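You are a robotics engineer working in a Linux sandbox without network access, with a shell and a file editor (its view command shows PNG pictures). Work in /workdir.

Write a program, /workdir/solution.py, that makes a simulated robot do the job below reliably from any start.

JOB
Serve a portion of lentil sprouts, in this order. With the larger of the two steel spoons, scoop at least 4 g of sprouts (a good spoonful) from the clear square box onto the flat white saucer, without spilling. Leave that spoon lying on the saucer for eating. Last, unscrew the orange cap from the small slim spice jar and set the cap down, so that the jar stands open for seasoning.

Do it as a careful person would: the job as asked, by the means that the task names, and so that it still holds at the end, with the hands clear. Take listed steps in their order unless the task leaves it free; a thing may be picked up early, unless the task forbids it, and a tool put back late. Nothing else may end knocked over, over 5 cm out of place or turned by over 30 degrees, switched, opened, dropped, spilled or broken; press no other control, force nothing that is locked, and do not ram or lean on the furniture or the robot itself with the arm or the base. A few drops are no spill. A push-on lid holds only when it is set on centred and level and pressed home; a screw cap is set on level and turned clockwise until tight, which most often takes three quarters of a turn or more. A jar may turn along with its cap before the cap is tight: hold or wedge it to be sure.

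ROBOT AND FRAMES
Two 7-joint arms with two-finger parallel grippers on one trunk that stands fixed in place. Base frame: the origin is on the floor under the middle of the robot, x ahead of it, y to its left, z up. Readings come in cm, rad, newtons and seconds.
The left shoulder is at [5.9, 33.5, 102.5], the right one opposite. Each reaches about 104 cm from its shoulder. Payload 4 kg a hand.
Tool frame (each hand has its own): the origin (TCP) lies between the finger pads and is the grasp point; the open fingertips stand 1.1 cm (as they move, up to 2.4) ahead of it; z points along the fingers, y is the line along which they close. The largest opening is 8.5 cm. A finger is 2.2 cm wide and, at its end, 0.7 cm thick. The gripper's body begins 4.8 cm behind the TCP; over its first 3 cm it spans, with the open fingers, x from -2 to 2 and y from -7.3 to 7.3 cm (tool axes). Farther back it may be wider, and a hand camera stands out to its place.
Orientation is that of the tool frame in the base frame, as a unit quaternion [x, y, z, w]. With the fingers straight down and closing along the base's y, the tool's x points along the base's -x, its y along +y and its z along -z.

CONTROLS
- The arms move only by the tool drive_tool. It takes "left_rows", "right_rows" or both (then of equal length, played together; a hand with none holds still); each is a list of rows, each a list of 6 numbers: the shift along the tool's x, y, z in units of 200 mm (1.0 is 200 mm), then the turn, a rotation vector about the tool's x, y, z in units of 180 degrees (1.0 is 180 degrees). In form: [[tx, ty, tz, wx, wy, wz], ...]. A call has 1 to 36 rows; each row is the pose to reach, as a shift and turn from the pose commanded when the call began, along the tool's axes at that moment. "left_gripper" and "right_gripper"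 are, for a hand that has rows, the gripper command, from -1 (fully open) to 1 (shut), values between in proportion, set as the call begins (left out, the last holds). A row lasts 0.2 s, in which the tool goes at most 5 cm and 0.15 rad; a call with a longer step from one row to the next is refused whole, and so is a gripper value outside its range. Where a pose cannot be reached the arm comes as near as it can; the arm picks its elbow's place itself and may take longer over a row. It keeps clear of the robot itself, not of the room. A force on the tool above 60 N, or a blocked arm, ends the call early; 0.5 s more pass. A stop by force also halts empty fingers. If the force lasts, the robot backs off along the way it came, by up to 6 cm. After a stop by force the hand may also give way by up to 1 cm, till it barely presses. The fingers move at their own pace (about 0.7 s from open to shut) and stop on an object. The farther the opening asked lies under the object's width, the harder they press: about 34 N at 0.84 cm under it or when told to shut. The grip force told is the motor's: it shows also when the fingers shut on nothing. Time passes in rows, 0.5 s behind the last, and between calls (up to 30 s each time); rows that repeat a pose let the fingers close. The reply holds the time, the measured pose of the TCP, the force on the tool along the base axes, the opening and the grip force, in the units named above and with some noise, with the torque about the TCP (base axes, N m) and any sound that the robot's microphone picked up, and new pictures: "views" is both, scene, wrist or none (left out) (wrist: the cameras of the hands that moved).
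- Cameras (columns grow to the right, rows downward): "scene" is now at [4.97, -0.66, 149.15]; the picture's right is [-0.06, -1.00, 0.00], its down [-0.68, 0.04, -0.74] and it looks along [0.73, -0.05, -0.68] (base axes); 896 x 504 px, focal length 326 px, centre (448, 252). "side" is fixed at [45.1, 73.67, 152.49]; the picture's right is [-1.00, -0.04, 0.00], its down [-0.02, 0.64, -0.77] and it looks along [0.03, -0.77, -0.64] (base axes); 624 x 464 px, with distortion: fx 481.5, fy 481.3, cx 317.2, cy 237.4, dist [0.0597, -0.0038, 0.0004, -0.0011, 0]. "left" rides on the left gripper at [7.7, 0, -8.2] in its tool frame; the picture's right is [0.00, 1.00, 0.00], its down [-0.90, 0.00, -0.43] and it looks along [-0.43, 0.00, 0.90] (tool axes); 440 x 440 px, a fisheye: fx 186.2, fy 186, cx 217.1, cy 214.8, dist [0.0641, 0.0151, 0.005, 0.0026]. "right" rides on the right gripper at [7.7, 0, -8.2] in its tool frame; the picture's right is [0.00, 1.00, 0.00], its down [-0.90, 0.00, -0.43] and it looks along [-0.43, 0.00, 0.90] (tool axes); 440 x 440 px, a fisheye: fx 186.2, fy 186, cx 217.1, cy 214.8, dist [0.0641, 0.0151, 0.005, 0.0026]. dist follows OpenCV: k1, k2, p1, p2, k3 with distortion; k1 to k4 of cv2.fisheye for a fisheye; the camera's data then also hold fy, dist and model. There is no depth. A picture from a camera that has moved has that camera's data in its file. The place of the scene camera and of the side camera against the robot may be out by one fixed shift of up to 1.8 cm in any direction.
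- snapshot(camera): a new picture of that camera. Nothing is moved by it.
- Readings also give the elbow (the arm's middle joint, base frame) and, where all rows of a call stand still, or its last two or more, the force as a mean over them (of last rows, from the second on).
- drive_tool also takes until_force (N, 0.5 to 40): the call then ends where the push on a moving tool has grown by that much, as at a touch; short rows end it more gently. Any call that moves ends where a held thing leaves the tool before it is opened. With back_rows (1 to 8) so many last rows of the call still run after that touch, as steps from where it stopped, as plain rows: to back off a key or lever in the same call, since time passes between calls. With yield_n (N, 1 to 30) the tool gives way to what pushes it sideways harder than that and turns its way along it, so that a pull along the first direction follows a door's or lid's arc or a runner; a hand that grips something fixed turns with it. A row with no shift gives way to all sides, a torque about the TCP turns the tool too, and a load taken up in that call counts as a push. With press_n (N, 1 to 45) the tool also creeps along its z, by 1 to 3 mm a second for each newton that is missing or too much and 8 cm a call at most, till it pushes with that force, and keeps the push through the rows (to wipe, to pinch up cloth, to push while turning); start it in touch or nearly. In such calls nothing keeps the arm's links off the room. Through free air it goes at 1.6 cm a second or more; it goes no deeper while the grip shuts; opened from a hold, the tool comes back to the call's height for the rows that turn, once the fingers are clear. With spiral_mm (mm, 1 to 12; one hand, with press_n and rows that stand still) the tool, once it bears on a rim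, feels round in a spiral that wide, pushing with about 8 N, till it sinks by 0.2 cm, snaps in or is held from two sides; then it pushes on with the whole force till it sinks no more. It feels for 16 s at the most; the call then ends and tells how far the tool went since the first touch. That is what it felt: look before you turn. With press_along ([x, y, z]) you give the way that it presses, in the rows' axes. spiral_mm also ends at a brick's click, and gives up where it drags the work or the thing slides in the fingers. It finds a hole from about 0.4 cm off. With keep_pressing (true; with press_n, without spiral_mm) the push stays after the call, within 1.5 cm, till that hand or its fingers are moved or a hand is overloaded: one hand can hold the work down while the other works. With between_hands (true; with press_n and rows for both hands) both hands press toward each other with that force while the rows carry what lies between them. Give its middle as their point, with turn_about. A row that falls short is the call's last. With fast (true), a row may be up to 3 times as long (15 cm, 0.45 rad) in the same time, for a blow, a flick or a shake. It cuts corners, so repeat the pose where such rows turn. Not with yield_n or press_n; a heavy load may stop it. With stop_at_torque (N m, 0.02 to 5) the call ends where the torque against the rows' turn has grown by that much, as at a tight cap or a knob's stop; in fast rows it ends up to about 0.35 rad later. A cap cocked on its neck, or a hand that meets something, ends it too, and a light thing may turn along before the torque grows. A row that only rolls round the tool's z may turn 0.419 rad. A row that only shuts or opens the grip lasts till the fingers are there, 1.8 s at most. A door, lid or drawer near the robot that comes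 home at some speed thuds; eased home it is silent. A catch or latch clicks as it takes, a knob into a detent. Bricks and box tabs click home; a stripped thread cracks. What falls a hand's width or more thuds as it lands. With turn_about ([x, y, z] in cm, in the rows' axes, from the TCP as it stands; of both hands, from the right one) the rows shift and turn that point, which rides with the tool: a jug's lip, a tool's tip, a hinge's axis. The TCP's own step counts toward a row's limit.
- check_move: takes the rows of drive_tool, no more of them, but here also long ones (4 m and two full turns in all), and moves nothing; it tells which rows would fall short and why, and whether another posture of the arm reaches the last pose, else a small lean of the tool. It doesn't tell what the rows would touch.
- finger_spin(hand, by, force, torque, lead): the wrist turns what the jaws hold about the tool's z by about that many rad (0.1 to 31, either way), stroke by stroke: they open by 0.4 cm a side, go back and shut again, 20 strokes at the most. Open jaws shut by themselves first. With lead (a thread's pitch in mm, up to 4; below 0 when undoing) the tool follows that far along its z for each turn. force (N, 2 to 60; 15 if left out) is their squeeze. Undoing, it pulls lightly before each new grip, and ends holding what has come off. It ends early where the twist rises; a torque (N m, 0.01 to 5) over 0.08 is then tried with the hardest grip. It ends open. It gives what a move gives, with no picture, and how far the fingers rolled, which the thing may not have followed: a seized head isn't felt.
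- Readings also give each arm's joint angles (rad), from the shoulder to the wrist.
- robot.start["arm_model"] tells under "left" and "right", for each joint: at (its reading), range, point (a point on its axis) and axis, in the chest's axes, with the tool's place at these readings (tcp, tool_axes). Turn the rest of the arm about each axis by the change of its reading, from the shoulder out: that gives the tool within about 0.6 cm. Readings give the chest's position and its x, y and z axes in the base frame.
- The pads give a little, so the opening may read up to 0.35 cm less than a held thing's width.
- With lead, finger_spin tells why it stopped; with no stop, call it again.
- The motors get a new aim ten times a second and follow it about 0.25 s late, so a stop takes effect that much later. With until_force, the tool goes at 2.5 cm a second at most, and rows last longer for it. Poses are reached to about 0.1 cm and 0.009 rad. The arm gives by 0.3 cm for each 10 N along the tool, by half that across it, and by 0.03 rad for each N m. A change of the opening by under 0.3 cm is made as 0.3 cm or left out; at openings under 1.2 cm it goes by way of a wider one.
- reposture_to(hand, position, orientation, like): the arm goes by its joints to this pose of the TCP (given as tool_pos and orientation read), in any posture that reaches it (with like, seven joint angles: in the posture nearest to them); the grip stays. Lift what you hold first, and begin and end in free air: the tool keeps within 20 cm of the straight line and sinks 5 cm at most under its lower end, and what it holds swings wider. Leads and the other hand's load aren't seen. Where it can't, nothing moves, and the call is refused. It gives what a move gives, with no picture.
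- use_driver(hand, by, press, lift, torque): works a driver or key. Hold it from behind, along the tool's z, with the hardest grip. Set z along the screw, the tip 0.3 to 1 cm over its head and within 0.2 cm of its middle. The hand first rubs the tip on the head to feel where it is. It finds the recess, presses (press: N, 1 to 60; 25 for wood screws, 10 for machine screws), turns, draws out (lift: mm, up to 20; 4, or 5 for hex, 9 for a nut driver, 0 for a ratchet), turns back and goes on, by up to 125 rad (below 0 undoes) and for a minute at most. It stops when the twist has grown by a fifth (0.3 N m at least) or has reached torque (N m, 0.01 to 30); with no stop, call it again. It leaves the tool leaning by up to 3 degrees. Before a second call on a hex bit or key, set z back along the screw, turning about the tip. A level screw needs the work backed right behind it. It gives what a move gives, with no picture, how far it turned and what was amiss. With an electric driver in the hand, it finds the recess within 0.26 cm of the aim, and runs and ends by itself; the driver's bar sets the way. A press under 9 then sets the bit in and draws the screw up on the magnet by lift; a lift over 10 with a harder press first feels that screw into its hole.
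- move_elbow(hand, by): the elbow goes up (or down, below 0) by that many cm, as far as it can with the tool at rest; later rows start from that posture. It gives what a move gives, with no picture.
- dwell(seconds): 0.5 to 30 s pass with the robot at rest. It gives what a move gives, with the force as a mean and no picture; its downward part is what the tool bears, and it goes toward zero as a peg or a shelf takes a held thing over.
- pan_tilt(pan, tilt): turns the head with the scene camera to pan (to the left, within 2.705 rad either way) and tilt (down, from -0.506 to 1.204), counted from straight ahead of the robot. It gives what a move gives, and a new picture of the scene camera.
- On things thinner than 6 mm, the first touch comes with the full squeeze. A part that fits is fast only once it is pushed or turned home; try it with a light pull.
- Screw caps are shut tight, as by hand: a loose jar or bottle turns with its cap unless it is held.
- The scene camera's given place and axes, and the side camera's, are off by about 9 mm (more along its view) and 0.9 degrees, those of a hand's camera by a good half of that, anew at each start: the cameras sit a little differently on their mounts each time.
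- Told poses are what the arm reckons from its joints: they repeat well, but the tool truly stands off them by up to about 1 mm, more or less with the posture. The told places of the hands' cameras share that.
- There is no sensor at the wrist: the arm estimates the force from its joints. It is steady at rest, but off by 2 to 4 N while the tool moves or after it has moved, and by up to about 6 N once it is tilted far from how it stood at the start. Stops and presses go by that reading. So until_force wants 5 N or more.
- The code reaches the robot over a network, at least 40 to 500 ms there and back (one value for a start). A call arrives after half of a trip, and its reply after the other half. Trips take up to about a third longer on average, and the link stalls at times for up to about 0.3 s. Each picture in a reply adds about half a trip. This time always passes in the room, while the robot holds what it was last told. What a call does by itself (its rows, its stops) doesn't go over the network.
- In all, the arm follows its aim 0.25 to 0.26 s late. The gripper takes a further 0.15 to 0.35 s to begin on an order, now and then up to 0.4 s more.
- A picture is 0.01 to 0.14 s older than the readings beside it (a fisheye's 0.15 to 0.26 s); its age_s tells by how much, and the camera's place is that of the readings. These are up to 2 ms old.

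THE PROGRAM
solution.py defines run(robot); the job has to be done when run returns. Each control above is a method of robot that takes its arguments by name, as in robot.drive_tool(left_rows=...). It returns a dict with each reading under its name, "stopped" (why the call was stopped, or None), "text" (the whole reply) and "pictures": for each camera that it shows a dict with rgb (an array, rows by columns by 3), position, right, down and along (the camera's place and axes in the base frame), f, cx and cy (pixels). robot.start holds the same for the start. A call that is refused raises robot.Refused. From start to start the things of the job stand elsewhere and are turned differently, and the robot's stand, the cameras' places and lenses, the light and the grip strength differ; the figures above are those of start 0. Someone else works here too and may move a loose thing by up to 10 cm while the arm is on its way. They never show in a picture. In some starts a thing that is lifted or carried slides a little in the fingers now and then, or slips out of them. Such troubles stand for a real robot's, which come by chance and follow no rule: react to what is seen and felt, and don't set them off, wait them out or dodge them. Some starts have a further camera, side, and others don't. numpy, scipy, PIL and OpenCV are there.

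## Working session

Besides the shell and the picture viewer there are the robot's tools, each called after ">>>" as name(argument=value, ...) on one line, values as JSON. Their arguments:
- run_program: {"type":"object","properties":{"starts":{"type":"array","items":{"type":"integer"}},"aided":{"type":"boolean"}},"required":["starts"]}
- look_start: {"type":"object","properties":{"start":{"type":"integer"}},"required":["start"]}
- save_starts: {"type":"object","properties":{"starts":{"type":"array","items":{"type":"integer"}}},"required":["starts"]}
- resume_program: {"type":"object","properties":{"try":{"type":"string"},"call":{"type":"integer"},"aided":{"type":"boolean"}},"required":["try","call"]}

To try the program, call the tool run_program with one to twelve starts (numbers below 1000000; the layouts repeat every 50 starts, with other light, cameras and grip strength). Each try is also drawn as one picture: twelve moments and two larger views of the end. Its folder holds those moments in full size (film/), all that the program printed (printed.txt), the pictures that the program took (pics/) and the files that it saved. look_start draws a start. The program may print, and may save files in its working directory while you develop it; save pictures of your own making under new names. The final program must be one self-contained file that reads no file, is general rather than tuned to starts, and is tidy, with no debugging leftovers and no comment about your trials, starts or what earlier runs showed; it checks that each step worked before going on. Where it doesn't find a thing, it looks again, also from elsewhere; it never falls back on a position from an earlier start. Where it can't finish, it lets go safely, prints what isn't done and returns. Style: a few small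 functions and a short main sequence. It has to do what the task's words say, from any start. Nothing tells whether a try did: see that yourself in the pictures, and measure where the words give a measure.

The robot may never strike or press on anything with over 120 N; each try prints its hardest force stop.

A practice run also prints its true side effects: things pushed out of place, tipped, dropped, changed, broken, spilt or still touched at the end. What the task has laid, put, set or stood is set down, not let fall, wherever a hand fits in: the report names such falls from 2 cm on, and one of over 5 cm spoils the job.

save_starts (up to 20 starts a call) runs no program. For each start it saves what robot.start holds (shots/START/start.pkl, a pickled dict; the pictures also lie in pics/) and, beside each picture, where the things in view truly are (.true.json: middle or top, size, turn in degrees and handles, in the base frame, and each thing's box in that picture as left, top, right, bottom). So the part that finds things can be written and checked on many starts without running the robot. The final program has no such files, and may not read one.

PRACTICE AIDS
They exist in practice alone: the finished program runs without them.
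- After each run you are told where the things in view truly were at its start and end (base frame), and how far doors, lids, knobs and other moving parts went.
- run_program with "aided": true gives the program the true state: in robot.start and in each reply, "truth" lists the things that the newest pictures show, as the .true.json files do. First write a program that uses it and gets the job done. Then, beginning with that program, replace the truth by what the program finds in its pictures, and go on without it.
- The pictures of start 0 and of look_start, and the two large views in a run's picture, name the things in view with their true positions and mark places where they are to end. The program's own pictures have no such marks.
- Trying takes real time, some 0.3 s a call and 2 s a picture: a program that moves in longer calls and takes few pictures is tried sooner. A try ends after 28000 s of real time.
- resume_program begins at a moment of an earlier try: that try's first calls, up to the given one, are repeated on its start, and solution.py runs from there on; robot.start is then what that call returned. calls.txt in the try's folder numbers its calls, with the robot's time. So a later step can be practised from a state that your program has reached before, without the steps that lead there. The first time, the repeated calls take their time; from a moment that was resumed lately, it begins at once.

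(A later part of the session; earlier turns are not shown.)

```bash
cd /workdir && cat src/c_find.py
```

```text
# ---------------------------------------------------------------- finding things

def handle_height(along):
    return np.interp(along, [-16, -9.2, -4.5], [0.3, 0.9, 1.6])


def spoon_outline(eye):
    """Edge points and outward normals of the large spoon; its origin lies under the middle of the bowl."""
    around = ring(1.0, 28)[np.r_[11:-1:-1, 27:16:-1]]
    along = np.linspace(-15.2, -4.0, 12)
    half = np.interp(along, [-16, -11.5, -6.5], [0.6, 0.55, 0.35])
    left, outward = np.c_[along, half, handle_height(along)], around * [1.95, 2.95, 0]
    end, bowl = [[-15.95, 0, 0.3]], around * [2.95, 1.95, 0] + 1.3 * UP
    outward /= np.linalg.norm(outward, axis=1, keepdims=True)
    return (np.vstack([end, left, bowl, left[::-1] * [1, -1, 1], end]),
            np.vstack([[-1, 0, 0], [[0, 1, 0]] * 12, outward, [[0, -1, 0]] * 12, [-1, 0, 0]]))


def drum_outline(radius, low, high):
    """The outline of an upright cylinder as an eye sees it."""
    def outline(eye):
        normals = ring(1.0)
        return radius * normals + np.where(normals @ eye > radius, low, high)[:, None] * UP, normals
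    return outline


def surround(image):
    """The median of the pixels around each."""
    return cv2.medianBlur(np.clip(100 * image + 50.5, 0, 255).astype(np.uint8), 21).astype(np.float32) / 100 - 0.5


def steel(view):
    """Steel mirrors the warm tint of the room, or glints white in narrow streaks; a broad glare is none of it."""
    bright = view.light / np.maximum(surround(view.light), 0.8)
    white = np.clip((surround(view.warm) - view.warm) / 0.05 - 0.5, 0, 1.5) * np.clip((bright - 1) / 0.2, 0, 1)
    glint = np.clip((bright - 1.4) / 0.25, 0, 1.5) + white
    broad = cv2.morphologyEx(view.light, cv2.MORPH_OPEN, cv2.getStructuringElement(cv2.MORPH_ELLIPSE, (17, 17)))
    return np.minimum(np.maximum(view.warm / 0.1, -0.5) + glint, 1.2) * (cv2.dilate(broad, np.ones((9, 9))) < 1.45)


def sprouts(view):
    return np.clip((view.warm - 0.08) / 0.2, 0, 1)


def steel_on_sprouts(views):
    return [steel(view) - 1.7 * np.clip((view.warm - 0.2) / 0.1, 0, 1) for view in views]


def china(view):
    return np.clip((view.pale - 1) / 0.4, 0, 1)


def full_spoon(view):
    """Steel and sprouts together, against the saucer."""
    return np.clip(view.warm / 0.1, -0.5, 1) - china(view)


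def empty_spoon(view):
    """Steel alone, against the saucer and the sprouts on it."""
    return full_spoon(view) - 1.7 * np.clip((view.warm - 0.2) / 0.1, 0, 1)


def orange(view):
    """Strong on the cap's top and on the spice, strongest on the cap's ribbed side."""
    hue = np.minimum(view.red, view.warm - view.red / 2)
    return np.clip((hue - 0.05) / 0.25, 0, 1) + np.clip((hue - 0.5) / 0.6, 0, 0.5)


# How a thing looks: its outline, the tint in which it stands out, the height of its outline, how far
# to each side of the edge the tint is compared at first and at last, its headings, the least rating.
Shape = namedtuple('Shape', 'name outline tint height gap fine_gap headings need')
SPOON = Shape('spoon', spoon_outline, steel, 1.0, 0.55, 0.25, tuple(deg(range(0, 360, 5))), 0.4)
BOX = Shape('sprout box', drum_outline(8.3, 2.0, 3.0), sprouts, 2.5, 1.8, 0.9, (0.0,), 0.4)
SAUCER = Shape('saucer', drum_outline(7.5, 1.8, 1.8), china, 1.8, 1.0, 0.3, (0.0,), 0.4)
JAR = Shape('spice jar', drum_outline(1.95, 8.5, 10.3), orange, 9.4, 0.7, 0.15, (0.0,), 0.35)


def contrast(view, tint, points, normals, gap):
    """By how much the tint is stronger just inside each edge point than just outside it."""
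    return view.sample(tint, points - gap * normals) - view.sample(tint, points + gap * normals)


def rating(contrasts):
    """How well an outline is borne out, judged by its weaker stretches."""
    if np.isnan(contrasts).mean() > 0.45:
        return 0.0
    stretches = [np.nanmean(part) for part in np.array_split(contrasts, 8) if not np.isnan(part).all()]
    return float(np.mean(sorted(stretches)[:5]))


def fit(view, shape, guess, freedom=None):
    """The pose near a guess that suits the picture best, and its rating.

    `freedom` bounds the search: three shifts and three turns in the thing's own axes.
    """
    if freedom is None:
        freedom = [1.2 * shape.gap, 1.2 * shape.gap, 0, 0, 0, 0.1 * (len(shape.headings) > 1)]
    tint, pose = shape.tint(view), guess
    points, normals = shape.outline(guess.inverse().carry(view.place))
    pivot = points.mean(0)
    steps = np.array(list(itertools.product(*[np.linspace(-s, s, 5) if s else [0] for s in freedom])))
    for k in range(6):
        shifts, turns = steps[:, :3] / 2 ** k, Rotation.from_rotvec(steps[:, 3:] / 2 ** k).as_matrix()
        places, axes = pose.carry(shifts + pivot - turns @ pivot), pose.axes @ turns
        turning = axes.transpose(0, 2, 1)
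        gap = max(shape.gap / 1.5 ** k, shape.fine_gap)
        best = np.nansum(contrast(view, tint, places[:, None] + points @ turning, normals @ turning, gap), 1).argmax()
        pose = Pose(places[best], axes[best])
    gap = (shape.gap + shape.fine_gap) / 2
    return pose, rating(contrast(view, tint, pose.carry(points), normals @ pose.axes.T, gap))


def likely_poses(view, shape, middle, reach, count=6):
    """Poses at which every quarter of the shape's outline roughly matches a top view of the picture."""
    step = shape.gap / 2
    points, normals = shape.outline(np.zeros(3))
    size = int(np.linalg.norm(points[:, :2], axis=1).max() / step) + 5
    places = grid(middle, np.add(reach, size * step), step, shape.height)
    top_view = cv2.GaussianBlur(np.nan_to_num(view.sample(shape.tint(view), places)), (0, 0), 0.7)
    matches = []
    for heading in shape.headings:
        quarters = []
        for part in np.array_split(np.arange(len(points)), 4):
            kernel = np.zeros((2 * size + 1, 2 * size + 1), np.float32)
            for sign in (1, -1):
                cells = np.rint((points - sign * shape.gap * normals)[part] @ turned(heading).T / step).astype(int)
                np.add.at(kernel, (cells[:, 0] + size, cells[:, 1] + size), sign / len(part))
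            quarters.append(cv2.filter2D(top_view, -1, kernel)[size:-size, size:-size])
        matches.append(np.sort(quarters, 0)[:3].mean(0))
    best, which, places = np.max(matches, 0), np.argmax(matches, 0), places[size:-size, size:-size]
    for _ in range(count):
        cell = np.unravel_index(best.argmax(), best.shape)
        yield Pose(at(places[cell], 0), turned(shape.headings[which[cell]]))
        best[np.linalg.norm(places - places[cell], axis=2) < 2.0] = -np.inf


def find(views, shape, middle, reach):
    """The pose of a thing on the counter within reach of a place that the views bear out best; or None."""
    by_view = [[fit(view, shape, guess) for guess in likely_poses(view, shape, middle, reach)] for view in views]

    def support(found):
        near = [[rated for pose, rated in fits if apart(pose.place, found[0].place) < 2] for fits in by_view]
        return found[1] ** 3 + sum(max(ratings, default=0) ** 3 for ratings in near)
    sound = [found for fits in by_view for found in fits if found[1] >= shape.need]
    return max(sound, key=support)[0] if sound else None


def find_leaning(views, box):
    """The pose of a spoon that leans in the box, with its bowl in the sprouts and its handle on the rim; or None."""
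    views, shape = Views(views), SPOON._replace(tint=steel_on_sprouts)
    tint, (points, normals) = shape.tint(views), shape.outline(views.place)
    asides, tried = np.arange(-7, 7.1, 0.5), []
    crossings = np.c_[-np.sqrt(9.3 ** 2 - asides ** 2), asides, np.full_like(asides, BOX_RIM)]
    for heading, back, bowl_height in itertools.product(deg(range(0, 360, 5)), (5.5, 7, 9, 11), (3.2, 1.6)):
        axes = turned(heading, np.arcsin((BOX_RIM - 0.9 - bowl_height) / back))
        places = box.place + crossings @ turned(heading).T + axes @ [back, 0, -0.9]
        sums = np.nansum(contrast(views, tint, places[:, None] + points @ axes.T, normals @ axes.T, 0.6), 1)
        tried.append((sums.max(), len(tried), Pose(places[sums.argmax()], axes)))
    pose, _ = fit(views, shape, max(tried)[2], [1.2, 0.6, 0.8, 0, 0.08, 0.06])
    return pose if np.nanmean(contrast(views, tint, pose.carry(points), normals @ pose.axes.T, 0.6)) > 0.45 else None


def bare_counter(views):
    """A map of where the counter is bare, which is where the views agree on its pattern."""
    points = grid(WORK_MIDDLE, WORK_REACH, CELL, 0.0)
    tops = [view.sample(view.light, points).astype(np.float32) for view in views]
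    tops = [top - cv2.GaussianBlur(np.nan_to_num(top, nan=1.0), (0, 0), 4) for top in tops]
    agreeing = seeing = 0
    for a, b in itertools.combinations(tops, 2):
        first, second = (cv2.GaussianBlur(top * top, (0, 0), 3) for top in (a, b))
        both = np.max([cv2.GaussianBlur(a * np.roll(b, slip, (0, 1)), (0, 0), 3)
                       for slip in itertools.product((-1, 0, 1), repeat=2)], axis=0)
        agreeing += both > 0.6 * np.sqrt(first * second) + 0.0005
        seeing += np.isfinite(both)
    return cv2.medianBlur((agreeing >= np.clip(seeing, 1, 3)).astype(np.uint8), 7) > 0


def patches(views, tint, height, size):
    """A map of the patches, no smaller than a size, in which most views show a tint at a height."""
    points, cells = grid(WORK_MIDDLE, WORK_REACH, CELL, height), int(size / CELL)
    votes = sum(np.nan_to_num(np.sign(view.sample(tint(view), points) - 0.5)) for view in views)
    smooth = cv2.medianBlur((votes > 0).astype(np.uint8), cells // 2 | 1)
    return cv2.morphologyEx(smooth, cv2.MORPH_OPEN, np.ones((cells | 1, cells | 1))) > 0


def around(places, radius):
    """A map of what lies within a radius of some places."""
    points = grid(WORK_MIDDLE, WORK_REACH, CELL, 0.0)
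    return np.any([np.linalg.norm((points - place)[..., :2], axis=2) < radius for place in places], axis=0)


def distance_to(marked):
    """A function that tells how far places are from what is marked in a map."""
    distance, corner = distance_transform_edt(~marked) * CELL, np.subtract(WORK_MIDDLE, WORK_REACH)
    return lambda places: map_coordinates(distance, ((places[:, :2] - corner) / CELL).T, order=0, mode='nearest')
```

```bash
cd /workdir && cat src/d_arm.py src/e_room.py
```

```text
# ---------------------------------------------------------------- arms

def hand_points(opening):
    """Points that fill the hand and wrist, in the tool frame."""
    blocks = [(-1.1, 1.1, opening / 2 + 1.2, -1, 2.3), (-1.8, 1.8, opening / 2 + 3.2, -4, -2.5),
              (-2, 2, 6 + 0.15 * opening, -9, -5.5), (-5.4, 9.8, 3, -14, -8.5),
              (-4, 7.7, 4.6, -19, -13), (-4.2, 4.2, 4.2, -36, -19)]
    return np.array([point for back, front, side, rear, tip in blocks for point in itertools.product(
        *[np.linspace(a, b, int((b - a) / 2.5) + 2) for a, b in ((back, front), (-side, side), (rear, tip))])])


class Arm:
    """One arm. Its aim is kept as place, tilt and heading, so that turns never wind the wrist past its stop."""

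    def __init__(self, robot, side):
        self.robot, self.side = robot, side
        self.sign = 1 if side == 'left' else -1
        self.shoulder = np.array([5.9, 33.5 * self.sign, 102.5])
        self.mount, self.stone = np.zeros(6), None
        self.least_width = 0.0              # below this opening, what the hand holds is gone
        self.rest = None                    # a height and a way to the place where what it holds can be let go
        self.parked_joints = None
        measured = self.read(robot.start)
        self.aim = self.numbers(measured, self.outward(measured.place) - self.sign * self.joints[6])

    def read(self, reply):
        self.width, self.joints = reply[self.side + '_grip_width'], list(reply[self.side + '_joint angles'])
        return Pose(np.array(reply[self.side + '_tool_pos'], float),
                    Rotation.from_quat(reply[self.side + '_orientation']).as_matrix())

    def outward(self, place):
        return np.arctan2(place[1] - self.shoulder[1], place[0] - self.shoulder[0])

    @staticmethod
    def numbers(pose, near_heading):
        fingers = pose.axes[:, 2]
        tilt = np.cross(fingers, UP) / np.sinc(np.arccos(np.clip(-fingers[2], -1, 1)) / np.pi)
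        heading = Pose(pose.place, Rotation.from_rotvec(-tilt).as_matrix() @ pose.axes).heading
        return np.r_[pose.place, tilt[:2], near_heading + wrap(heading - near_heading)]

    @staticmethod
    def pose_of(numbers):
        return Pose(numbers[:3], Rotation.from_rotvec([*numbers[3:5], 0]).as_matrix() @ hand(numbers[5]))

    @property
    def pose(self):
        return self.pose_of(self.aim)

    def route(self, poses, step, turn):
        aims = [self.aim]
        for pose in poses:
            change = self.numbers(pose, self.outward(pose.place)) - aims[-1]
            swing = np.linalg.norm(change[3:5]) + abs(change[5])
            count = int(max(np.linalg.norm(change[:3]) / step, swing / turn)) + 1
            aims += list(aims[-1] + np.arange(1, count + 1)[:, None] / count * change)
        return aims[1:]

    def rows(self, aims):
        back, rows = self.pose.inverse(), [np.zeros(6)]
        for aim in aims:
            step = back @ self.pose_of(aim)
            turn = Rotation.from_matrix(step.axes).as_rotvec() / np.pi
            if np.linalg.norm(turn - rows[-1][3:]) > 1:          # past a half turn: go on the same way round
                turn *= 1 - 2 / np.linalg.norm(turn)
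            rows.append(np.r_[step.place / 20, turn])
        return {self.side + '_rows': [row.tolist() for row in rows[1:]]}

    def at_ease(self, pose):
        """Whether, with the elbow up, a pose lies within the arm's reach and the wrist's stops."""
        fingers = pose.axes[:, 2]
        wrist = pose.place - 31 * fingers - self.shoulder
        span = np.linalg.norm(wrist)
        if not 30 < span < 72.3:
            return False
        side = np.cross(UP, wrist) / np.hypot(*wrist[:2])
        along = (42 ** 2 - 31.4 ** 2 + span ** 2) / (2 * span)
        elbow = (along * wrist + np.sqrt(42 ** 2 - along ** 2) * np.cross(wrist, side)) / span
        forearm = (wrist - elbow) / 31.4
        hinge = np.cross(fingers, forearm)
        roll = np.arctan2(hinge @ pose.axes[:, 0], hinge @ pose.axes[:, 1])
        return np.arccos(forearm @ fingers) < 2.0 and abs(roll) < 2.9

    def reaches(self, poses):
        """Whether the robot finds that the arm can pass through the poses from where it is."""
        try:
            return 'fall short' not in self.robot.check_move(**self.rows(self.route(poses, 40, 1.2)))['text']
        except self.robot.Refused:
            return False

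    def settle(self, near_heading):
        """Let the hand come to rest, and take where it is as its aim."""
        self.aim = self.numbers(self.read(self.robot.dwell(seconds=0.5)), near_heading)

    def drive(self, aims, **extra):
        """One call through the aims. If the robot breaks it off, the hand goes on from where it has got to."""
        for _ in range(4):
            try:
                return self.robot.drive_tool(**self.rows(aims), **extra)
            except self.robot.Refused:
                self.settle((self.aim[5] + aims[-1][5]) / 2)
                aims = aims[np.linalg.norm((aims - self.aim) * [1, 1, 1, 15, 15, 15], axis=1).argmin():]
        raise Trouble(f'the robot refuses to move the {self.side} hand')

    def go(self, *poses, step=4.0, turn=0.14, opening=None, touch=None, press=None, at_once=36, exact=True):
        """Move through the poses, pressing down with `press` (N) if given.

        With `touch` (N) the move may end early at a touch; returns whether it did.
        """
        aims = self.route(poses, step, turn)
        aims.append(aims[-1])
        extra = {} if touch is None else {'until_force': touch}
        if press is not None:
            extra.update(press_n=press, press_along=(-UP @ self.pose.axes).tolist())
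        if opening is not None:
            extra[self.side + '_gripper'] = 1 - 2 * opening / 8.5
        for first in range(0, len(aims), at_once):
            part = aims[first:first + at_once]
            reply = self.drive(part, **extra)
            measured, stopped = self.read(reply), reply['stopped']
            short = np.linalg.norm(measured.place - part[-1][:3]) > 1.0 or 'out of reach' in reply['text']
            astray = stopped or short or press
            self.aim = self.numbers(measured, (self.aim[5] + part[-1][5]) / 2) if astray else part[-1]
            if self.width < self.least_width:
                self.least_width = 0.0
                raise Trouble(f'the {self.side} hand has lost what it held')
            if stopped and touch is not None:
                return True
            if stopped or (short and exact):
                raise Trouble(f'the {self.side} hand was stopped: {stopped or "out of reach"}')
        return False

    def shift(self, by, **how):
        return self.go(self.pose.moved(by), **how)

    def grip(self, least, most):
        """Shut the fingers, and make sure that something of the right width is between them."""
        self.go(self.pose, self.pose, opening=0.0)
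        if not least < self.width < most:
            raise Trouble(f'the {self.side} hand has shut to {self.width} cm')
        self.least_width = self.width - 0.5 if self.width < 2 else self.width - 0.25

    def release(self, gap=1.7):
        self.least_width, self.rest = 0.0, None
        self.go(self.pose, self.pose, opening=min(self.width + gap, 8.5))

    def set_down(self, height, *way):
        """Carry what the hand holds at a height over some poses, and lower it at the last until it stands."""
        goal = way[-1]
        if np.allclose(self.numbers(goal, self.aim[5]), self.aim, atol=0.1):
            return
        self.rise(goal.place[2] - TOP + height)
        self.go(*[pose.moved(height * UP) for pose in way], step=2.0, turn=0.1, exact=False)
        if height > 4:
            self.go(goal.moved(3 * UP), step=2.0, exact=False)
        for _ in range(3):
            self.go(goal.moved(-0.8 * UP), step=0.35, touch=6, exact=False)
            if self.aim[2] < goal.place[2] + 1.0:
                break

    def put_down(self):
        """Set what the hand holds at its resting place, and let go."""
        self.set_down(*self.rest)
        self.release()
        self.shift(4 * UP, step=1.5, exact=False)

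    def rise(self, height):
        if self.aim[2] < TOP + height - 0.1:
            self.shift((TOP + height - self.aim[2]) * UP, step=2.5, exact=False)

    def park(self):
        """Take the hand out of the way, and unwind the arm if it has got into another posture."""
        parked = Pose(at((30, 50 * self.sign), 24), hand(-0.9 * self.sign))
        self.rise(16)
        self.go(parked, exact=False)
        self.parked_joints = self.parked_joints or self.joints
        if np.abs(np.subtract(self.joints, self.parked_joints)).max() > np.pi / 2:
            self.robot.reposture_to(hand=self.side, position=parked.place.tolist(), like=self.parked_joints,
                                    orientation=Rotation.from_matrix(parked.axes).as_quat().tolist())
            self.settle(parked.heading)

    def let_go(self):
        """Put down whatever the hand still holds, and take it out of the way."""
        self.settle(self.aim[5])
        self.least_width = 0.0
        if self.rest is not None and self.width > 0.15:
            self.put_down()
        else:
            self.release()
        self.park()

    def view(self):
        return View(self.robot.snapshot(camera=self.side)['pictures'][self.side], self.mount, self.stone)

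    def confirm(self, what, place):
        """Make sure that the hand's camera shows something orange where a thing has been put."""
        view = self.view()
        if not np.nanmean(view.sample(view.warm, place + ring(0.8, 8))) > 0.3:
            raise Trouble(f'the {what} is not seen where it was put')


# ---------------------------------------------------------------- what stands where

BULK = {BOX: (9.6, BOX_RIM), SAUCER: (7.5, 3.0), JAR: (2.3, 10.4)}      # radius and height


class Kitchen:
    """The robot and what it knows of the things on the counter."""

    def __init__(self, robot):
        self.robot = robot
        self.left, self.right = Arm(robot, 'left'), Arm(robot, 'right')
        self.where = {}
        self.in_doubt = True                # whether things may stand otherwise than last surveyed
        self.served = 0.0                   # grams on the saucer
        self.jar_home = None                # where the jar stood when it was first taken
        self.cap_is_off = False

    def survey(self, shapes):
        """Calibrate the hand cameras, map the bare counter and find things."""
        views = self.both_sweeps()
        for shape in shapes:
            fallen = shape is SPOON and SPOON in self.where and find_leaning(views, self.where[BOX])
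            self.where[shape] = fallen or find(views, shape, WORK_MIDDLE, WORK_REACH) or self.search(shape)
        white = patches(views, china, 1.5, 5.0)
        self.bare = bare_counter(views) & ~white
        self.to_scale = distance_to(white & ~around([self.where[SAUCER].place], 10))
        self.in_doubt = False

    def sweep(self, arm):
        """Views of the arm's half of the counter from several sides; they calibrate its camera."""
        pictures = []
        for x, y, heading, lean in ((50, 42, -1.4, 0.3), (39, 24, 0.0, 0.4), (52, 10, 1.0, 0.0), (63, 18, 0.0, 0.4)):
            arm.go(Pose(at((x, y * arm.sign), 21), hand(heading * arm.sign, lean)), opening=8.5)
            self.robot.dwell(seconds=0.5)
            pictures.append(arm.view().picture)
        mount, matches = calibrate(pictures, (56, 25 * arm.sign))
        if matches > 25:
            arm.mount = mount
        arm.stone = np.mean([View(picture).stone for picture in pictures], axis=0)
        return [View(picture, arm.mount, arm.stone) for picture in pictures]

    def both_sweeps(self):
        self.left.park()
        self.right.park()
        views = self.sweep(self.left)
        self.left.park()
        return views + self.sweep(self.right)

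    def other_views(self):
        """Views from ever other places: the hands' if they are free, and the head's."""
        if self.right.rest is None:
            yield self.both_sweeps()
            self.right.park()
        for pan in (0.0, -0.45, 0.45):
            yield [View(self.robot.pan_tilt(pan=pan, tilt=0.8)['pictures']['scene'])]

    def search(self, shape):
        for views in self.other_views():
            pose = find(views, shape, WORK_MIDDLE, WORK_REACH)
            if pose:
                return pose
        raise Trouble(f'the {shape.name} is not to be seen')

    def look(self, arm, shape):
        """Find a thing again with a hand's camera; returns how far off it is from where it was expected."""
        before, view = self.where[shape], arm.view()
        pose, rated = fit(view, shape, before)
        if rated < shape.need + 0.2:
            other = find([view], shape, before.place, (14, 14))
            if other and (rated < 0.75 * shape.need or fit(view, shape, other)[1] > rated + 0.15):
                pose = other
            elif rated < 0.75 * shape.need:
                return np.inf
        self.where[shape] = pose
        ends = np.array([[0, 0, 0], [-15 * (shape is SPOON), 0, 0]])
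        return np.linalg.norm(pose.carry(ends) - before.carry(ends), axis=1).max()

    def room(self, points, but=None):
        """The least distance from points to the things that stand on the counter."""
        least = np.maximum(self.to_scale(points) + 0.5, points[:, 2] - TOP - 2).min()
        for shape, (radius, height) in BULK.items():
            if shape is not but:
                x, y, z = (points - self.where[shape].place).T
                least = min(least, np.maximum(np.hypot(x, y) - radius, z - height).min())
        return least

    def free_ground(self, vacated, radius):
        """A function that tells how much bare counter lies around places, once a thing has vacated some."""
        return distance_to(~(self.bare | around(vacated, radius)))

    def find_again(self, arm, shape):
        """Look for a thing that is not where it was expected: from here, from higher up, and from elsewhere."""
        if np.isinf(self.look(arm, shape)):
            arm.shift(6 * UP, exact=False)
            if np.isinf(self.look(arm, shape)):
                self.where[shape] = self.search(shape)

    def approach(self, arm, shape, plan, opening=None, slack=1.5):
        """Close in on a thing, looking at it at every stage, and plan anew when it stands elsewhere.

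        plan() gives the stages, as tool poses in the thing's frame, and what else it has chosen,
        which is returned.
        """
        hidden = False                      # whether the thing has proved to be there where a near view misses it
        for _ in range(6):
            stages, chosen = plan()
            for k, stage in enumerate(stages):
                arm.go(self.where[shape] @ stage, step=2.0 if k or arm.rest else 4.0, opening=opening)
                off = self.look(arm, shape)
                if off > (1.5 if k + 1 < len(stages) else slack) and not (hidden and np.isinf(off)):
                    break
            else:
                return chosen
            arm.rise(stages[0].place[2])
            expected = self.where[shape]
            if np.isinf(off):
                self.find_again(arm, shape)
            hidden = np.isinf(off) and apart(expected.place, self.where[shape].place) < 1
        raise Trouble(f'the hand does not get to the {shape.name}')
```

```bash
cd /workdir && cat src/f_spoon.py
```

```text
# ---------------------------------------------------------------- the spoon

SPOON_LINE = np.outer(np.linspace(-16, 3, 20), [1, 0, 0]) + UP
SPOON_OPENING = 2.8
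PINCH = np.array([-0.9, 0, 1.7])    # where the pads hold the handle, in the tool frame
SAUCER_SWINGS = (-30, -20, -40, -10, -50, 0, -65, 15)       # degrees between the spoon and the arm's way outward
HEAP_LEFT, BOWL_LEFT = -2.0, 2.6    # of the saucer's middle; a bowl laid on sprouts would flick them out
PORTION = 4.5                       # grams, with a margin over the 4 that are asked for
GRAMS_PER_CM2 = 0.5                 # of sprouts that lie thinly spread; a heap weighs more


class NoGrasp(Trouble):
    """The fingers can't get round the spoon where it lies."""


def spoon_grasp(back, lean, roll=0.0):
    """A tool pose in the spoon's frame, with the fingertips astride the handle and just off the counter."""
    axes = turned(0.0, roll=roll) @ hand(0.0, lean)
    corner = 1.1 * abs(axes[2, 0]) + (SPOON_OPENING / 2 + 0.7) * abs(axes[2, 1])
    return Pose(np.array([-back, 0, 0.85]) - axes[:, 2] * (2.3 - (corner - 0.77) / axes[2, 2]), axes)


def spoon_press(back, lean, heading):
    """A tool pose in the spoon's frame with the fingertips' lowest part under the middle of the handle."""
    axes = hand(heading, lean)
    return Pose([-back, 0, 0.1] - axes @ [-1.1 * np.sign(lean), 0, 2.3], axes)


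WORKING_GRASPS = [spoon_grasp(back, lean) for back in (10.0, 9.0) for lean in (0.5, 0.6, 0.42)]
MOVING_GRASPS = [spoon_grasp(back, lean, roll) for roll in (0.0, 0.2, -0.2, 0.3, -0.3)
                 for lean in (0.25, 0.0, 0.5, -0.25, 0.7) for back in (8.5, 10.5, 7.0, 12.0)]
LEANING_GRASPS = [spoon_grasp(back, lean) for back in (10.0, 11.0, 12.0, 13.0) for lean in (0.5, 0.35, 0.2)]
PRESSES = [spoon_press(back, lean, heading) for back in (8.5, 11.0, 6.5) for lean in (0.0, -0.25, -0.5, 0.25)
           for heading in deg(range(0, 360, 30))]


def grasp_stages(grasp):
    return [grasp.moved(height * UP) for height in (9, 2.5, 0)]


def can_grasp(kitchen, spoon, grasp):
    tool = spoon @ grasp
    points = tool.carry(hand_points(SPOON_OPENING))
    return (kitchen.right.at_ease(tool) and kitchen.right.at_ease(tool.moved(9 * UP))
            and points[:, 2].min() > TOP - 0.3 and kitchen.room(points) > 0)


def handier_places(kitchen):
    """Free places at which the spoon could be taken up for work, the nearest and most open first."""
    arm, spoon = kitchen.right, kitchen.where[SPOON]
    ground, found = kitchen.free_ground(spoon.carry(SPOON_LINE), 3), []
    for bowl in grid((58, -24), (12, 20), 4.0, 0.0).reshape(-1, 3):
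        for swing in deg([0, 25, -25, 50, -50, 70, -70]):
            place = Pose(bowl, turned(arm.outward(bowl) + swing))
            line = place.carry(SPOON_LINE)
            space = min(ground(line).min(), kitchen.room(line) - 5)
            if space > 0.5 and can_grasp(kitchen, place, WORKING_GRASPS[0]):
                way = apart(line[10], spoon.carry(SPOON_LINE)[10])
                found.append((0.15 * way + abs(swing) - min(space, 4), len(found), place))
    return [place for _, _, place in sorted(found)]


def plan_spoon_grasp(kitchen):
    """A grasp to work with; failing that, another grasp and a place to move the spoon to first."""
    arm, spoon = kitchen.right, kitchen.where[SPOON]
    for grasp in WORKING_GRASPS:
        if can_grasp(kitchen, spoon, grasp) and arm.reaches([spoon @ stage for stage in grasp_stages(grasp)]):
            return grasp_stages(grasp)[:2], (grasp, None)
    places = handier_places(kitchen)
    for grasp in (grasp for grasp in MOVING_GRASPS if can_grasp(kitchen, spoon, grasp)):
        over = grasp_stages(grasp)[0]
        for place in itertools.islice((place for place in places if can_grasp(kitchen, place, grasp)), 2):
            if arm.reaches([spoon @ over, spoon @ grasp, spoon @ over, place @ over, place @ grasp]):
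                return grasp_stages(grasp)[:2], (grasp, place)
    raise NoGrasp('the hand finds no way to take the spoon')


def plan_drag(kitchen):
    """Where the shut fingertips can press on the handle, and a shift that brings the spoon into the open."""
    arm, spoon, points = kitchen.right, kitchen.where[SPOON], hand_points(-1.0)
    line = spoon.carry(SPOON_LINE)
    ground = kitchen.free_ground(line, 3)
    away = max(ring(6.0, 24), key=lambda by: min(kitchen.room(line + by), 2 * ground(line + by).min() + 2)
               + 2 * any(can_grasp(kitchen, spoon.moved(by), grasp) for grasp in MOVING_GRASPS))

    def merit(press):
        """Room for the hand, and a camera that stands on the open side."""
        tool = spoon @ press.moved(UP)
        return min(kitchen.room(tool.carry(points)), 1.0) + 0.05 * tool.axes[:, 0] @ away
    for press in sorted(PRESSES, key=merit, reverse=True):
        tools = [spoon @ stage for stage in grasp_stages(press)] + [(spoon @ press).moved(away)]
        if merit(press) > -1 and all(map(arm.at_ease, tools)) and arm.reaches(tools):
            return grasp_stages(press)[:2], (press, away)
    raise Trouble('the hand finds no way to the spoon')


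def press_handle(arm, tool):
    """Press the shut fingertips lightly on the handle, which lays it level."""
    arm.go(tool.moved(2.5 * UP), tool.moved(2.5 * UP), opening=0.0)
    arm.go(tool.moved(0.45 * UP), step=0.3, touch=7)


def drag_spoon(kitchen):
    arm = kitchen.right
    press, away = kitchen.approach(arm, SPOON, lambda: plan_drag(kitchen), 0.0)
    press_handle(arm, kitchen.where[SPOON] @ press)
    arm.shift(away, step=0.5, press=8, exact=False)
    arm.rise(11)
    kitchen.where[SPOON] = kitchen.where[SPOON].moved(away)


def reach_leaning_spoon(kitchen):
    """Bring the fingers astride the handle where it sticks out of the box."""
    arm = kitchen.right
    for grasp in LEANING_GRASPS:
        over, near, tool = (kitchen.where[SPOON] @ stage for stage in grasp_stages(grasp))
        if kitchen.room(tool.carry(hand_points(1.0))) > 0 and arm.reaches([over, tool]):
            arm.go(over, near, step=3.0, opening=SPOON_OPENING)
            arm.go(tool, step=0.4, touch=6)
            return None
    raise Trouble('the hand finds no way to the spoon in the box')


def reach_spoon(kitchen):
    """Bring the fingers astride the handle; returns a place if the spoon has to be moved there first."""
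    arm = kitchen.right
    if kitchen.where[SPOON].place[2] > TOP + 0.5:
        return reach_leaning_spoon(kitchen)
    grasp, place = kitchen.approach(arm, SPOON, lambda: plan_spoon_grasp(kitchen), SPOON_OPENING)
    tool = kitchen.where[SPOON] @ grasp
    press_handle(arm, tool)
    arm.go(tool.moved(2 * UP))
    arm.go(arm.pose, arm.pose, opening=SPOON_OPENING)
    arm.go(tool, step=0.7)
    return place


def carry_height(kitchen, grasp, goal):
    """How high the spoon has to be carried on its way to a goal."""
    arm = kitchen.right
    points = np.vstack([hand_points(1.0), grasp.inverse().carry(SPOON_LINE)])
    tools = [arm.pose_of(aim).moved(3 * UP) for aim in arm.route([goal], 2.0, 0.15)]
    return 3 if all(kitchen.room(tool.carry(points)) > 2.5 for tool in tools) else 9


def take_spoon(kitchen):
    """Pick the spoon up for work; returns how far the fingers lean toward its bowl."""
    arm = kitchen.right
    for _ in range(5):
        try:
            place = reach_spoon(kitchen)
        except NoGrasp:
            drag_spoon(kitchen)
            continue
        grasp = kitchen.where[SPOON].inverse() @ arm.pose
        arm.grip(0.65, 1.5)
        if place is None:
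            arm.rest = 12, arm.pose
            arm.shift((TOP + 9 - kitchen.where[SPOON].place[2]) * UP, step=2.0)
            return np.arcsin(grasp.axes[0, 2])
        arm.rest = carry_height(kitchen, grasp, place @ grasp), place @ grasp
        arm.put_down()
        arm.rise(11)
        kitchen.where[SPOON] = place
    raise Trouble('the spoon cannot be brought to lie handily')


def held_spoon(arm, lean):
    """The tool's pose in the frame of the spoon that it holds. The handle tapers, so the opening tells where."""
    along, axes = 1.6 - 11.7 * arm.width, hand(0.0, lean)
    return Pose([along, 0, handle_height(along)] - axes @ PINCH, axes)


def seen_spoon(arm, lean, tint):
    """The same, with the lean that the hand's camera shows: the spoon may dip in the fingers."""
    view = arm.view()
    image, (points, normals) = tint(view), spoon_outline(view.place)

    def match(grasp):
        spoon = arm.pose @ grasp.inverse()
        return np.nansum(contrast(view, image, spoon.carry(points), normals @ spoon.axes.T, 0.35))
    return max((held_spoon(arm, lean + dip) for dip in np.arange(-0.16, 0.5, 0.02)), key=match)


def bowl_path(grasp, heading, steps):
    """Tool poses that put the bowl at (ahead, left, height) from a middle, with a pitch and roll in degrees."""
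    return [Pose(turned(heading) @ step[:3], turned(heading, *deg(step[3:]))) @ grasp for step in np.array(steps)]


def plan_bowl_path(kitchen, shape, grasp, options):
    """The first of some (swing, steps) that the arm can go through at a thing, as tool poses in its frame."""
    arm, thing = kitchen.right, kitchen.where[shape]
    points = np.vstack([hand_points(arm.width), grasp.inverse().carry(SPOON_LINE)])
    for strict in (True, False):
        for swing, steps in options:
            path = bowl_path(grasp, arm.outward(thing.place) + deg(swing), steps)
            tools = [thing @ pose for pose in path]
            swept = np.vstack([tool.carry(points) for tool in tools])
            clear = kitchen.room(swept, shape) > 0.7 and swept[:, 2].min() > TOP
            if clear and strict == all(map(arm.at_ease, tools)) and arm.reaches(tools):
                return path
    raise Trouble(f'the spoon cannot be worked at the {shape.name}')


def scoop(kitchen, grasp):
    """Slide the bowl into the sprouts, bring it up full, and rock it so that loose ones fall back."""
    def steps(pitch):
        return [(0, 0, 10, 10, 0), (-3.5, 0, 8.5, pitch, 0), (-3.5, 0, 4.8, pitch, 0), (0, 0, 2, min(pitch, 38), 0),
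                (3, 0, 1.5, 26, 0), (3, 0, 4, 14, 0), (2, 0, 7.5, 0, 0),
                (2, 0, 7.5, 3, 12), (2, 0, 7.5, 3, -12), (2, 0, 10.3, -10, 0)]

    def plan():
        path = plan_bowl_path(kitchen, BOX, grasp, [(swing, steps(pitch)) for pitch in (42, 36, 30)
                                                    for swing in (0, -20, 20, -40, 40, -60)])
        return path[:3], path[3:]
    stroke = kitchen.approach(kitchen.right, BOX, plan)
    kitchen.right.go(*[kitchen.where[BOX] @ pose for pose in stroke], step=0.6, turn=0.05, at_once=6)


def bowl_is_full(arm, grasp):
    view, spoon = arm.view(), arm.pose @ grasp.inverse()
    inside = np.vstack([ring(size, 16) * [1.5, 1, 0] for size in (0.4, 0.8, 1.2)]) + 1.4 * UP
    return np.nanmean(view.sample(view.warm, spoon.carry(inside)) > 0.27) > 0.3


def turn_over(kitchen):
    """Pass the spoon to the left hand, which takes it from its other side and lays it down."""
    giver, taker, grasp, axes = kitchen.right, kitchen.left, spoon_grasp(7.0, 0.5), hand(0.0, 0.5)
    place = next((place for place in handier_places(kitchen) if taker.at_ease(place @ grasp.moved(18 * UP))), None)
    if place is None:
        raise Trouble('there is no place to turn the spoon over at')
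    giving = Pose(at((52, -20), 18), turned(0.0, roll=deg(90))) @ Pose(-axes @ PINCH, axes)
    taking = Pose(at((55.5, -20), 18), turned(0.0, roll=-deg(90))) @ Pose(-axes @ (0.6 * PINCH), axes)
    giver.rise(19)
    giver.go(giving, step=2.0, turn=0.1)
    back = -6 * taking.axes[:, 2]
    taker.go(taking.moved(2 * back + 6 * UP), taking.moved(back), opening=SPOON_OPENING)
    taker.go(taking, step=1.0)
    taker.grip(0.55, 1.5)
    taker.rest = 12, place @ grasp
    giver.release()
    giver.shift(-8 * giving.axes[:, 2], step=1.5)
    giver.park()
    taker.put_down()
    kitchen.where[SPOON] = place


def fill_spoon(kitchen, lean):
    """Scoop until the bowl is seen to be full. One that stays empty is upside down."""
    arm = kitchen.right
    for _ in range(2):
        scoop(kitchen, held_spoon(arm, lean))
        if bowl_is_full(arm, held_spoon(arm, lean)):
            return
    turn_over(kitchen)
    raise Trouble('the spoon was upside down, and has to be taken up again')


def path_at_saucer(kitchen, lean, tint, steps):
    """Take the bowl through the first two steps; returns tool poses for the rest, to suit how the spoon sits then."""
    def plan(grasp):
        return plan_bowl_path(kitchen, SAUCER, grasp, [(swing, steps) for swing in SAUCER_SWINGS])
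    arm = kitchen.right
    kitchen.approach(arm, SAUCER, lambda: (plan(held_spoon(arm, lean))[:2], None))
    return [kitchen.where[SAUCER] @ pose for pose in plan(seen_spoon(arm, lean, tint))[2:]]


def covered(kitchen, left, by):
    """How many cm2 of the saucer are covered, within 4 cm of a place to the hand's left of its middle."""
    view = kitchen.right.view()
    middle = kitchen.where[SAUCER].place + left * unit(kitchen.right.pose.heading + np.pi / 2)
    points = grid(middle, (4, 4), 0.1, 0.9)
    points = points[np.linalg.norm((points - middle)[..., :2], axis=2) < 4]
    return np.sum(view.sample(by(view).astype(np.float32), points) > 0.5) * 0.1 ** 2


def pour(kitchen, lean):
    """Tip the bowl out just over the saucer, and see how much lies there then."""
    steps = [(0, 0, 10.3, -10, 0), (0, 0, 5.3, -6, 0), (0, -0.2, 3.6, 0, 0), (-0.8, 0, 3.2, 22, 42),
             (-1.2, 0.2, 3.4, 30, 55), (-1.2, 0.6, 3.8, 35, 70), (-1.2, 1.1, 5, 35, 70), (1.5, 4.5, 6, 5, 0)]
    arm, path = kitchen.right, path_at_saucer(kitchen, lean, full_spoon, steps)
    arm.go(*path[:2], step=1.0, turn=0.07)
    arm.go(*path[2:-1], step=0.5, turn=0.04)
    arm.go(path[-1], step=1.5, turn=0.1)
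    kitchen.served = GRAMS_PER_CM2 * covered(kitchen, HEAP_LEFT, lambda view: view.warm > 0.27)
    arm.rise(14)


def lay_spoon(kitchen, lean):
    """Rest the bowl beside the sprouts and the handle on the rim, with the fingertips just outside it."""
    arm = kitchen.right
    ahead = np.clip(-held_spoon(arm, lean).carry(PINCH)[0] - 8.4, -0.3, 1.8)
    steps = [(ahead, BOWL_LEFT, height, 2.7, 0) for height in (7, 5, 2.5, 0.65)]
    near, down = path_at_saucer(kitchen, lean, empty_spoon, steps)
    arm.go(near, step=1.0, turn=0.07)
    arm.go(down, step=0.3, touch=6)
    arm.release(1.4)
    arm.shift(4 * UP, step=1.0, exact=False)
    arm.shift(6 * UP, exact=False)
    if covered(kitchen, BOWL_LEFT, lambda view: (view.warm < 0.27) & (view.pale < 0.85)) < 4:
        raise Trouble('the spoon is not seen on the saucer')


def serve(kitchen):
    """Put a portion on the saucer and lay the spoon beside it."""
    kitchen.survey([BOX, SAUCER, JAR, SPOON])
    lean = take_spoon(kitchen)
    for spoonful in itertools.count():
        if kitchen.served >= PORTION:
            break
        if spoonful == 4:
            raise Trouble('too few sprouts reach the saucer')
        fill_spoon(kitchen, lean)
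        pour(kitchen, lean)
    lay_spoon(kitchen, lean)
```

```bash
cd /workdir && cat src/g_jar.py src/h_main.py
```

```text
# ---------------------------------------------------------------- the jar

JAR_OPENING = 6.0
STROKE = deg(40)                # of the hand on the cap, to each side of the holding hand's heading


def jar_stages(heading):
    """Tool poses in the jar's frame that lead to a hold on its body from the side."""
    return [Pose(height * UP - back * unit(heading), hand(heading, deg(72)))
            for back, height in ((8, 13), (4.5, 7), (0.8, 4.3))]


def plan_jar_grasp(kitchen):
    """The stages that take the jar with the most room to spare."""
    arm, jar, points, found = kitchen.right, kitchen.where[JAR], hand_points(JAR_OPENING), []
    for swing in deg(range(-80, 100, 4)):
        stages = jar_stages(arm.outward(jar.place) + swing)
        tools = [jar @ stage for stage in stages]
        room = kitchen.room(np.vstack([tool.carry(points) for tool in tools[1:]]), JAR)
        if room > -1.5:
            cost = 0.8 * abs(swing - 0.7) - min(room, 2.0) + 1.5 * (not all(map(arm.at_ease, tools)))
            found.append((cost, swing, stages, tools))
    for _, _, stages, tools in sorted(found):
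        if arm.reaches(tools):
            return stages, None
    raise Trouble('the hand finds no way to take the jar')


def take_jar(kitchen):
    """Close the right hand on the jar; returns the jar's pose, which is given the hand's heading."""
    arm = kitchen.right
    arm.rise(16)
    kitchen.approach(arm, JAR, lambda: plan_jar_grasp(kitchen), JAR_OPENING, slack=0.7)
    arm.grip(4.0, 4.7)
    return Pose(kitchen.where[JAR].place, turned(arm.pose.heading))


def jar_way(kitchen, grasp, start, goal, ground):
    """A height to carry the jar at, and the poses that it goes through: the lowest way that is free, bowed or not."""
    points, parts, line = grasp.carry(hand_points(4.3)), np.linspace(0, 1, 12), goal.place - start.place
    headings = start.heading + parts * wrap(goal.heading - start.heading)
    aside = np.outer(np.sin(np.pi * parts), np.cross(line, UP) / max(np.linalg.norm(line), 10))
    straight = start.place + np.outer(parts, line)
    for height, bow in itertools.product((1, 4, 7), (0, 2, -2, 4, -4, 6, -6)):
        places = straight + bow * aside
        if ground(np.vstack([places, places + 4.5 * np.sign(bow) * aside])).min() > 3:
            way = list(map(Pose, places, map(turned, headings)))
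            rooms = [kitchen.room(jar.carry(points) + height * UP, JAR) for jar in way]
            if min(rooms) > min(rooms[0], rooms[-1], 1.0) - 0.3:
                return height, way
    return 11, list(map(Pose, straight, map(turned, headings)))


def work_place(kitchen, grasp, jar, ground):
    """A pose for the jar in the open, near its own place, at which both hands can work."""
    holder, turner, points, found = kitchen.right, kitchen.left, hand_points(4.3), []
    spots = grid(jar.place, (24, 32), 2.0, 0.0).reshape(-1, 3)
    for spot, space in zip(spots, ground(spots)):
        if space > 5 and turner.at_ease(Pose(spot + 14 * UP, hand(1.2))):
            for turn in deg(range(-40, 61, 10)):
                place = Pose(spot, turned(jar.heading + turn))
                tool = place @ grasp
                if deg(30) < tool.heading < deg(100) and holder.at_ease(tool):
                    room = min(kitchen.room(tool.carry(points), JAR), 2)
                    if room > 0:
                        cost = 0.15 * apart(spot, jar.place) + 0.5 * abs(turn) - 0.5 * min(space, 9) - room
                        found.append((cost, len(found), place))
    found = [(cost + jar_way(kitchen, grasp, jar, place, ground)[0], k, place) for cost, k, place in sorted(found)[:30]]
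    for _, _, place in sorted(found):
        if holder.reaches([place @ grasp]):
            return place
    raise Trouble('there is no free place to open the jar at')


def cap_place(kitchen, grasp, way_back, ground):
    """The tool's pose for setting the cap down near the jar, clear of the hand that holds it and of its way back."""
    arm, points, found = kitchen.left, hand_points(5.5), []
    holder = np.vstack([grasp.carry(hand_points(JAR_OPENING))] + [ring(2.2, 8) + height * UP for height in (0, 5, 10)])
    holding = KDTree(way_back[0].carry(holder))
    passing = KDTree(np.vstack([jar.carry(holder[holder[:, 2] < 6])[:, :2] for jar in way_back]))
    spots = grid(way_back[0].place, (24, 24), 2.0, 0.0).reshape(-1, 3)
    spaces = np.minimum(ground(spots), passing.query(spots[:, :2])[0])
    for (spot, space), heading in itertools.product(zip(spots, spaces), deg([60, 90, 120])):
        tool = Pose(spot + 2.3 * UP, hand(heading))
        if space > 3.5 and kitchen.room(spot[None], JAR) > 3.5 and arm.at_ease(tool.moved(11 * UP)):
            swept = np.vstack([tool.carry(points) + height * UP for height in (0, 5, 11)])
            if kitchen.room(swept, JAR) > 1.5 and holding.query(swept, distance_upper_bound=3)[0].min() >= 3:
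                covered = np.mean(ground(swept[swept[:, 2] < TOP + 10]) < 1)
                cost = 0.3 * apart(spot, way_back[0].place) + 0.1 * spot[0] + 10 * covered - min(space, 5)
                found.append((cost, len(found), tool))
    for _, _, tool in sorted(found)[:20]:
        if arm.reaches([tool.moved(11 * UP), tool]):
            return tool
    raise Trouble('there is no free spot for the cap')


def jar_in_hand(arm, grasp):
    """The pose of the jar as the hand that holds it sees it."""
    jar, rated = fit(arm.view(), JAR, arm.pose @ grasp.inverse(), [0.8, 0.8, 0.8, 0, 0, 0])
    if rated < JAR.need:
        raise Trouble('the cap is not seen in front of the hand that holds the jar')
    return jar


def unscrew(turner, jar):
    """Turn the cap of the jar that one hand holds, stroke by stroke, until it lifts off."""
    first, last = (hand(jar.heading + swing) for swing in (-STROKE, STROKE))
    place = jar.place + 10.8 * UP
    turner.go(Pose(place + [-5, 9, 6], first), Pose(place + 3.2 * UP, first), step=3.0, opening=6.0)
    for stroke in range(12):
        turner.go(Pose(place, first), step=1.5, turn=0.4 if stroke else 0.14)
        turner.grip(3.5, 4.15)
        place = place + 0.07 * UP
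        turner.go(Pose(place, last), turn=0.25 if stroke else 0.1)
        if stroke >= 3:
            if not turner.shift(2.2 * UP, step=0.25, touch=10):
                return
            turner.go(Pose(place, last))
        turner.release(1.5)
    raise Trouble('the cap does not come off')


def cap_is_down(kitchen):
    """Whether the cap is seen to lie on the counter."""
    views = kitchen.sweep(kitchen.left)
    kitchen.left.park()
    return (patches(views, orange, 1.0, 1.2) & kitchen.bare & ~around([kitchen.jar_home.place], 4)).any()


def open_jar(kitchen):
    """Stand the jar where both hands reach it, unscrew the cap, set it down and put the jar back."""
    holder, turner = kitchen.right, kitchen.left
    if kitchen.cap_is_off and cap_is_down(kitchen):
        return
    if kitchen.in_doubt:
        kitchen.survey([BOX, SAUCER, JAR])
    jar = take_jar(kitchen)
    home = kitchen.jar_home = kitchen.jar_home or jar
    grasp, ground = jar.inverse() @ holder.pose, kitchen.free_ground([home.place, jar.place], 6.5)
    place = work_place(kitchen, grasp, jar, ground)
    height_there, way_there = jar_way(kitchen, grasp, jar, place, ground)
    height_back, way_back = jar_way(kitchen, grasp, place, home, ground)
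    spot = cap_place(kitchen, grasp, way_back, ground)
    holder.set_down(height_there, *[pose @ grasp for pose in way_there])
    jar = jar_in_hand(holder, grasp)
    holder.rest = height_back, *[pose @ grasp for pose in way_back]
    unscrew(turner, jar)
    kitchen.cap_is_off, turner.rest = True, (11, spot)
    turner.put_down()
    turner.confirm('cap', at(spot.place, 1.8))
    turner.park()
    holder.put_down()
    holder.go(home @ jar_stages(0.0)[0], step=2.0, exact=False)
    holder.confirm('jar', at(home.place, 6.3))
    holder.rise(20)


# ---------------------------------------------------------------- the job

def attempt(kitchen, step):
    """Do a step, and start it afresh with empty hands when it goes wrong; returns whether it got done."""
    for _ in range(12):
        try:
            step(kitchen)
            return True
        except (Trouble, kitchen.robot.Refused) as trouble:
            print('Trouble:', trouble)
        kitchen.in_doubt = True
        try:
            kitchen.left.let_go()
            kitchen.right.let_go()
        except (Trouble, kitchen.robot.Refused) as trouble:
            print('The hands cannot be cleared:', trouble)
            break
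    return False


def run(robot):
    kitchen = Kitchen(robot)
    if not attempt(kitchen, serve):
        print('Not done: the sprouts are not served with the spoon on the saucer, and the jar is shut.')
    elif not attempt(kitchen, open_jar):
        print('Not done: the sprouts are served, but the jar does not stand open with its cap set down.')
```

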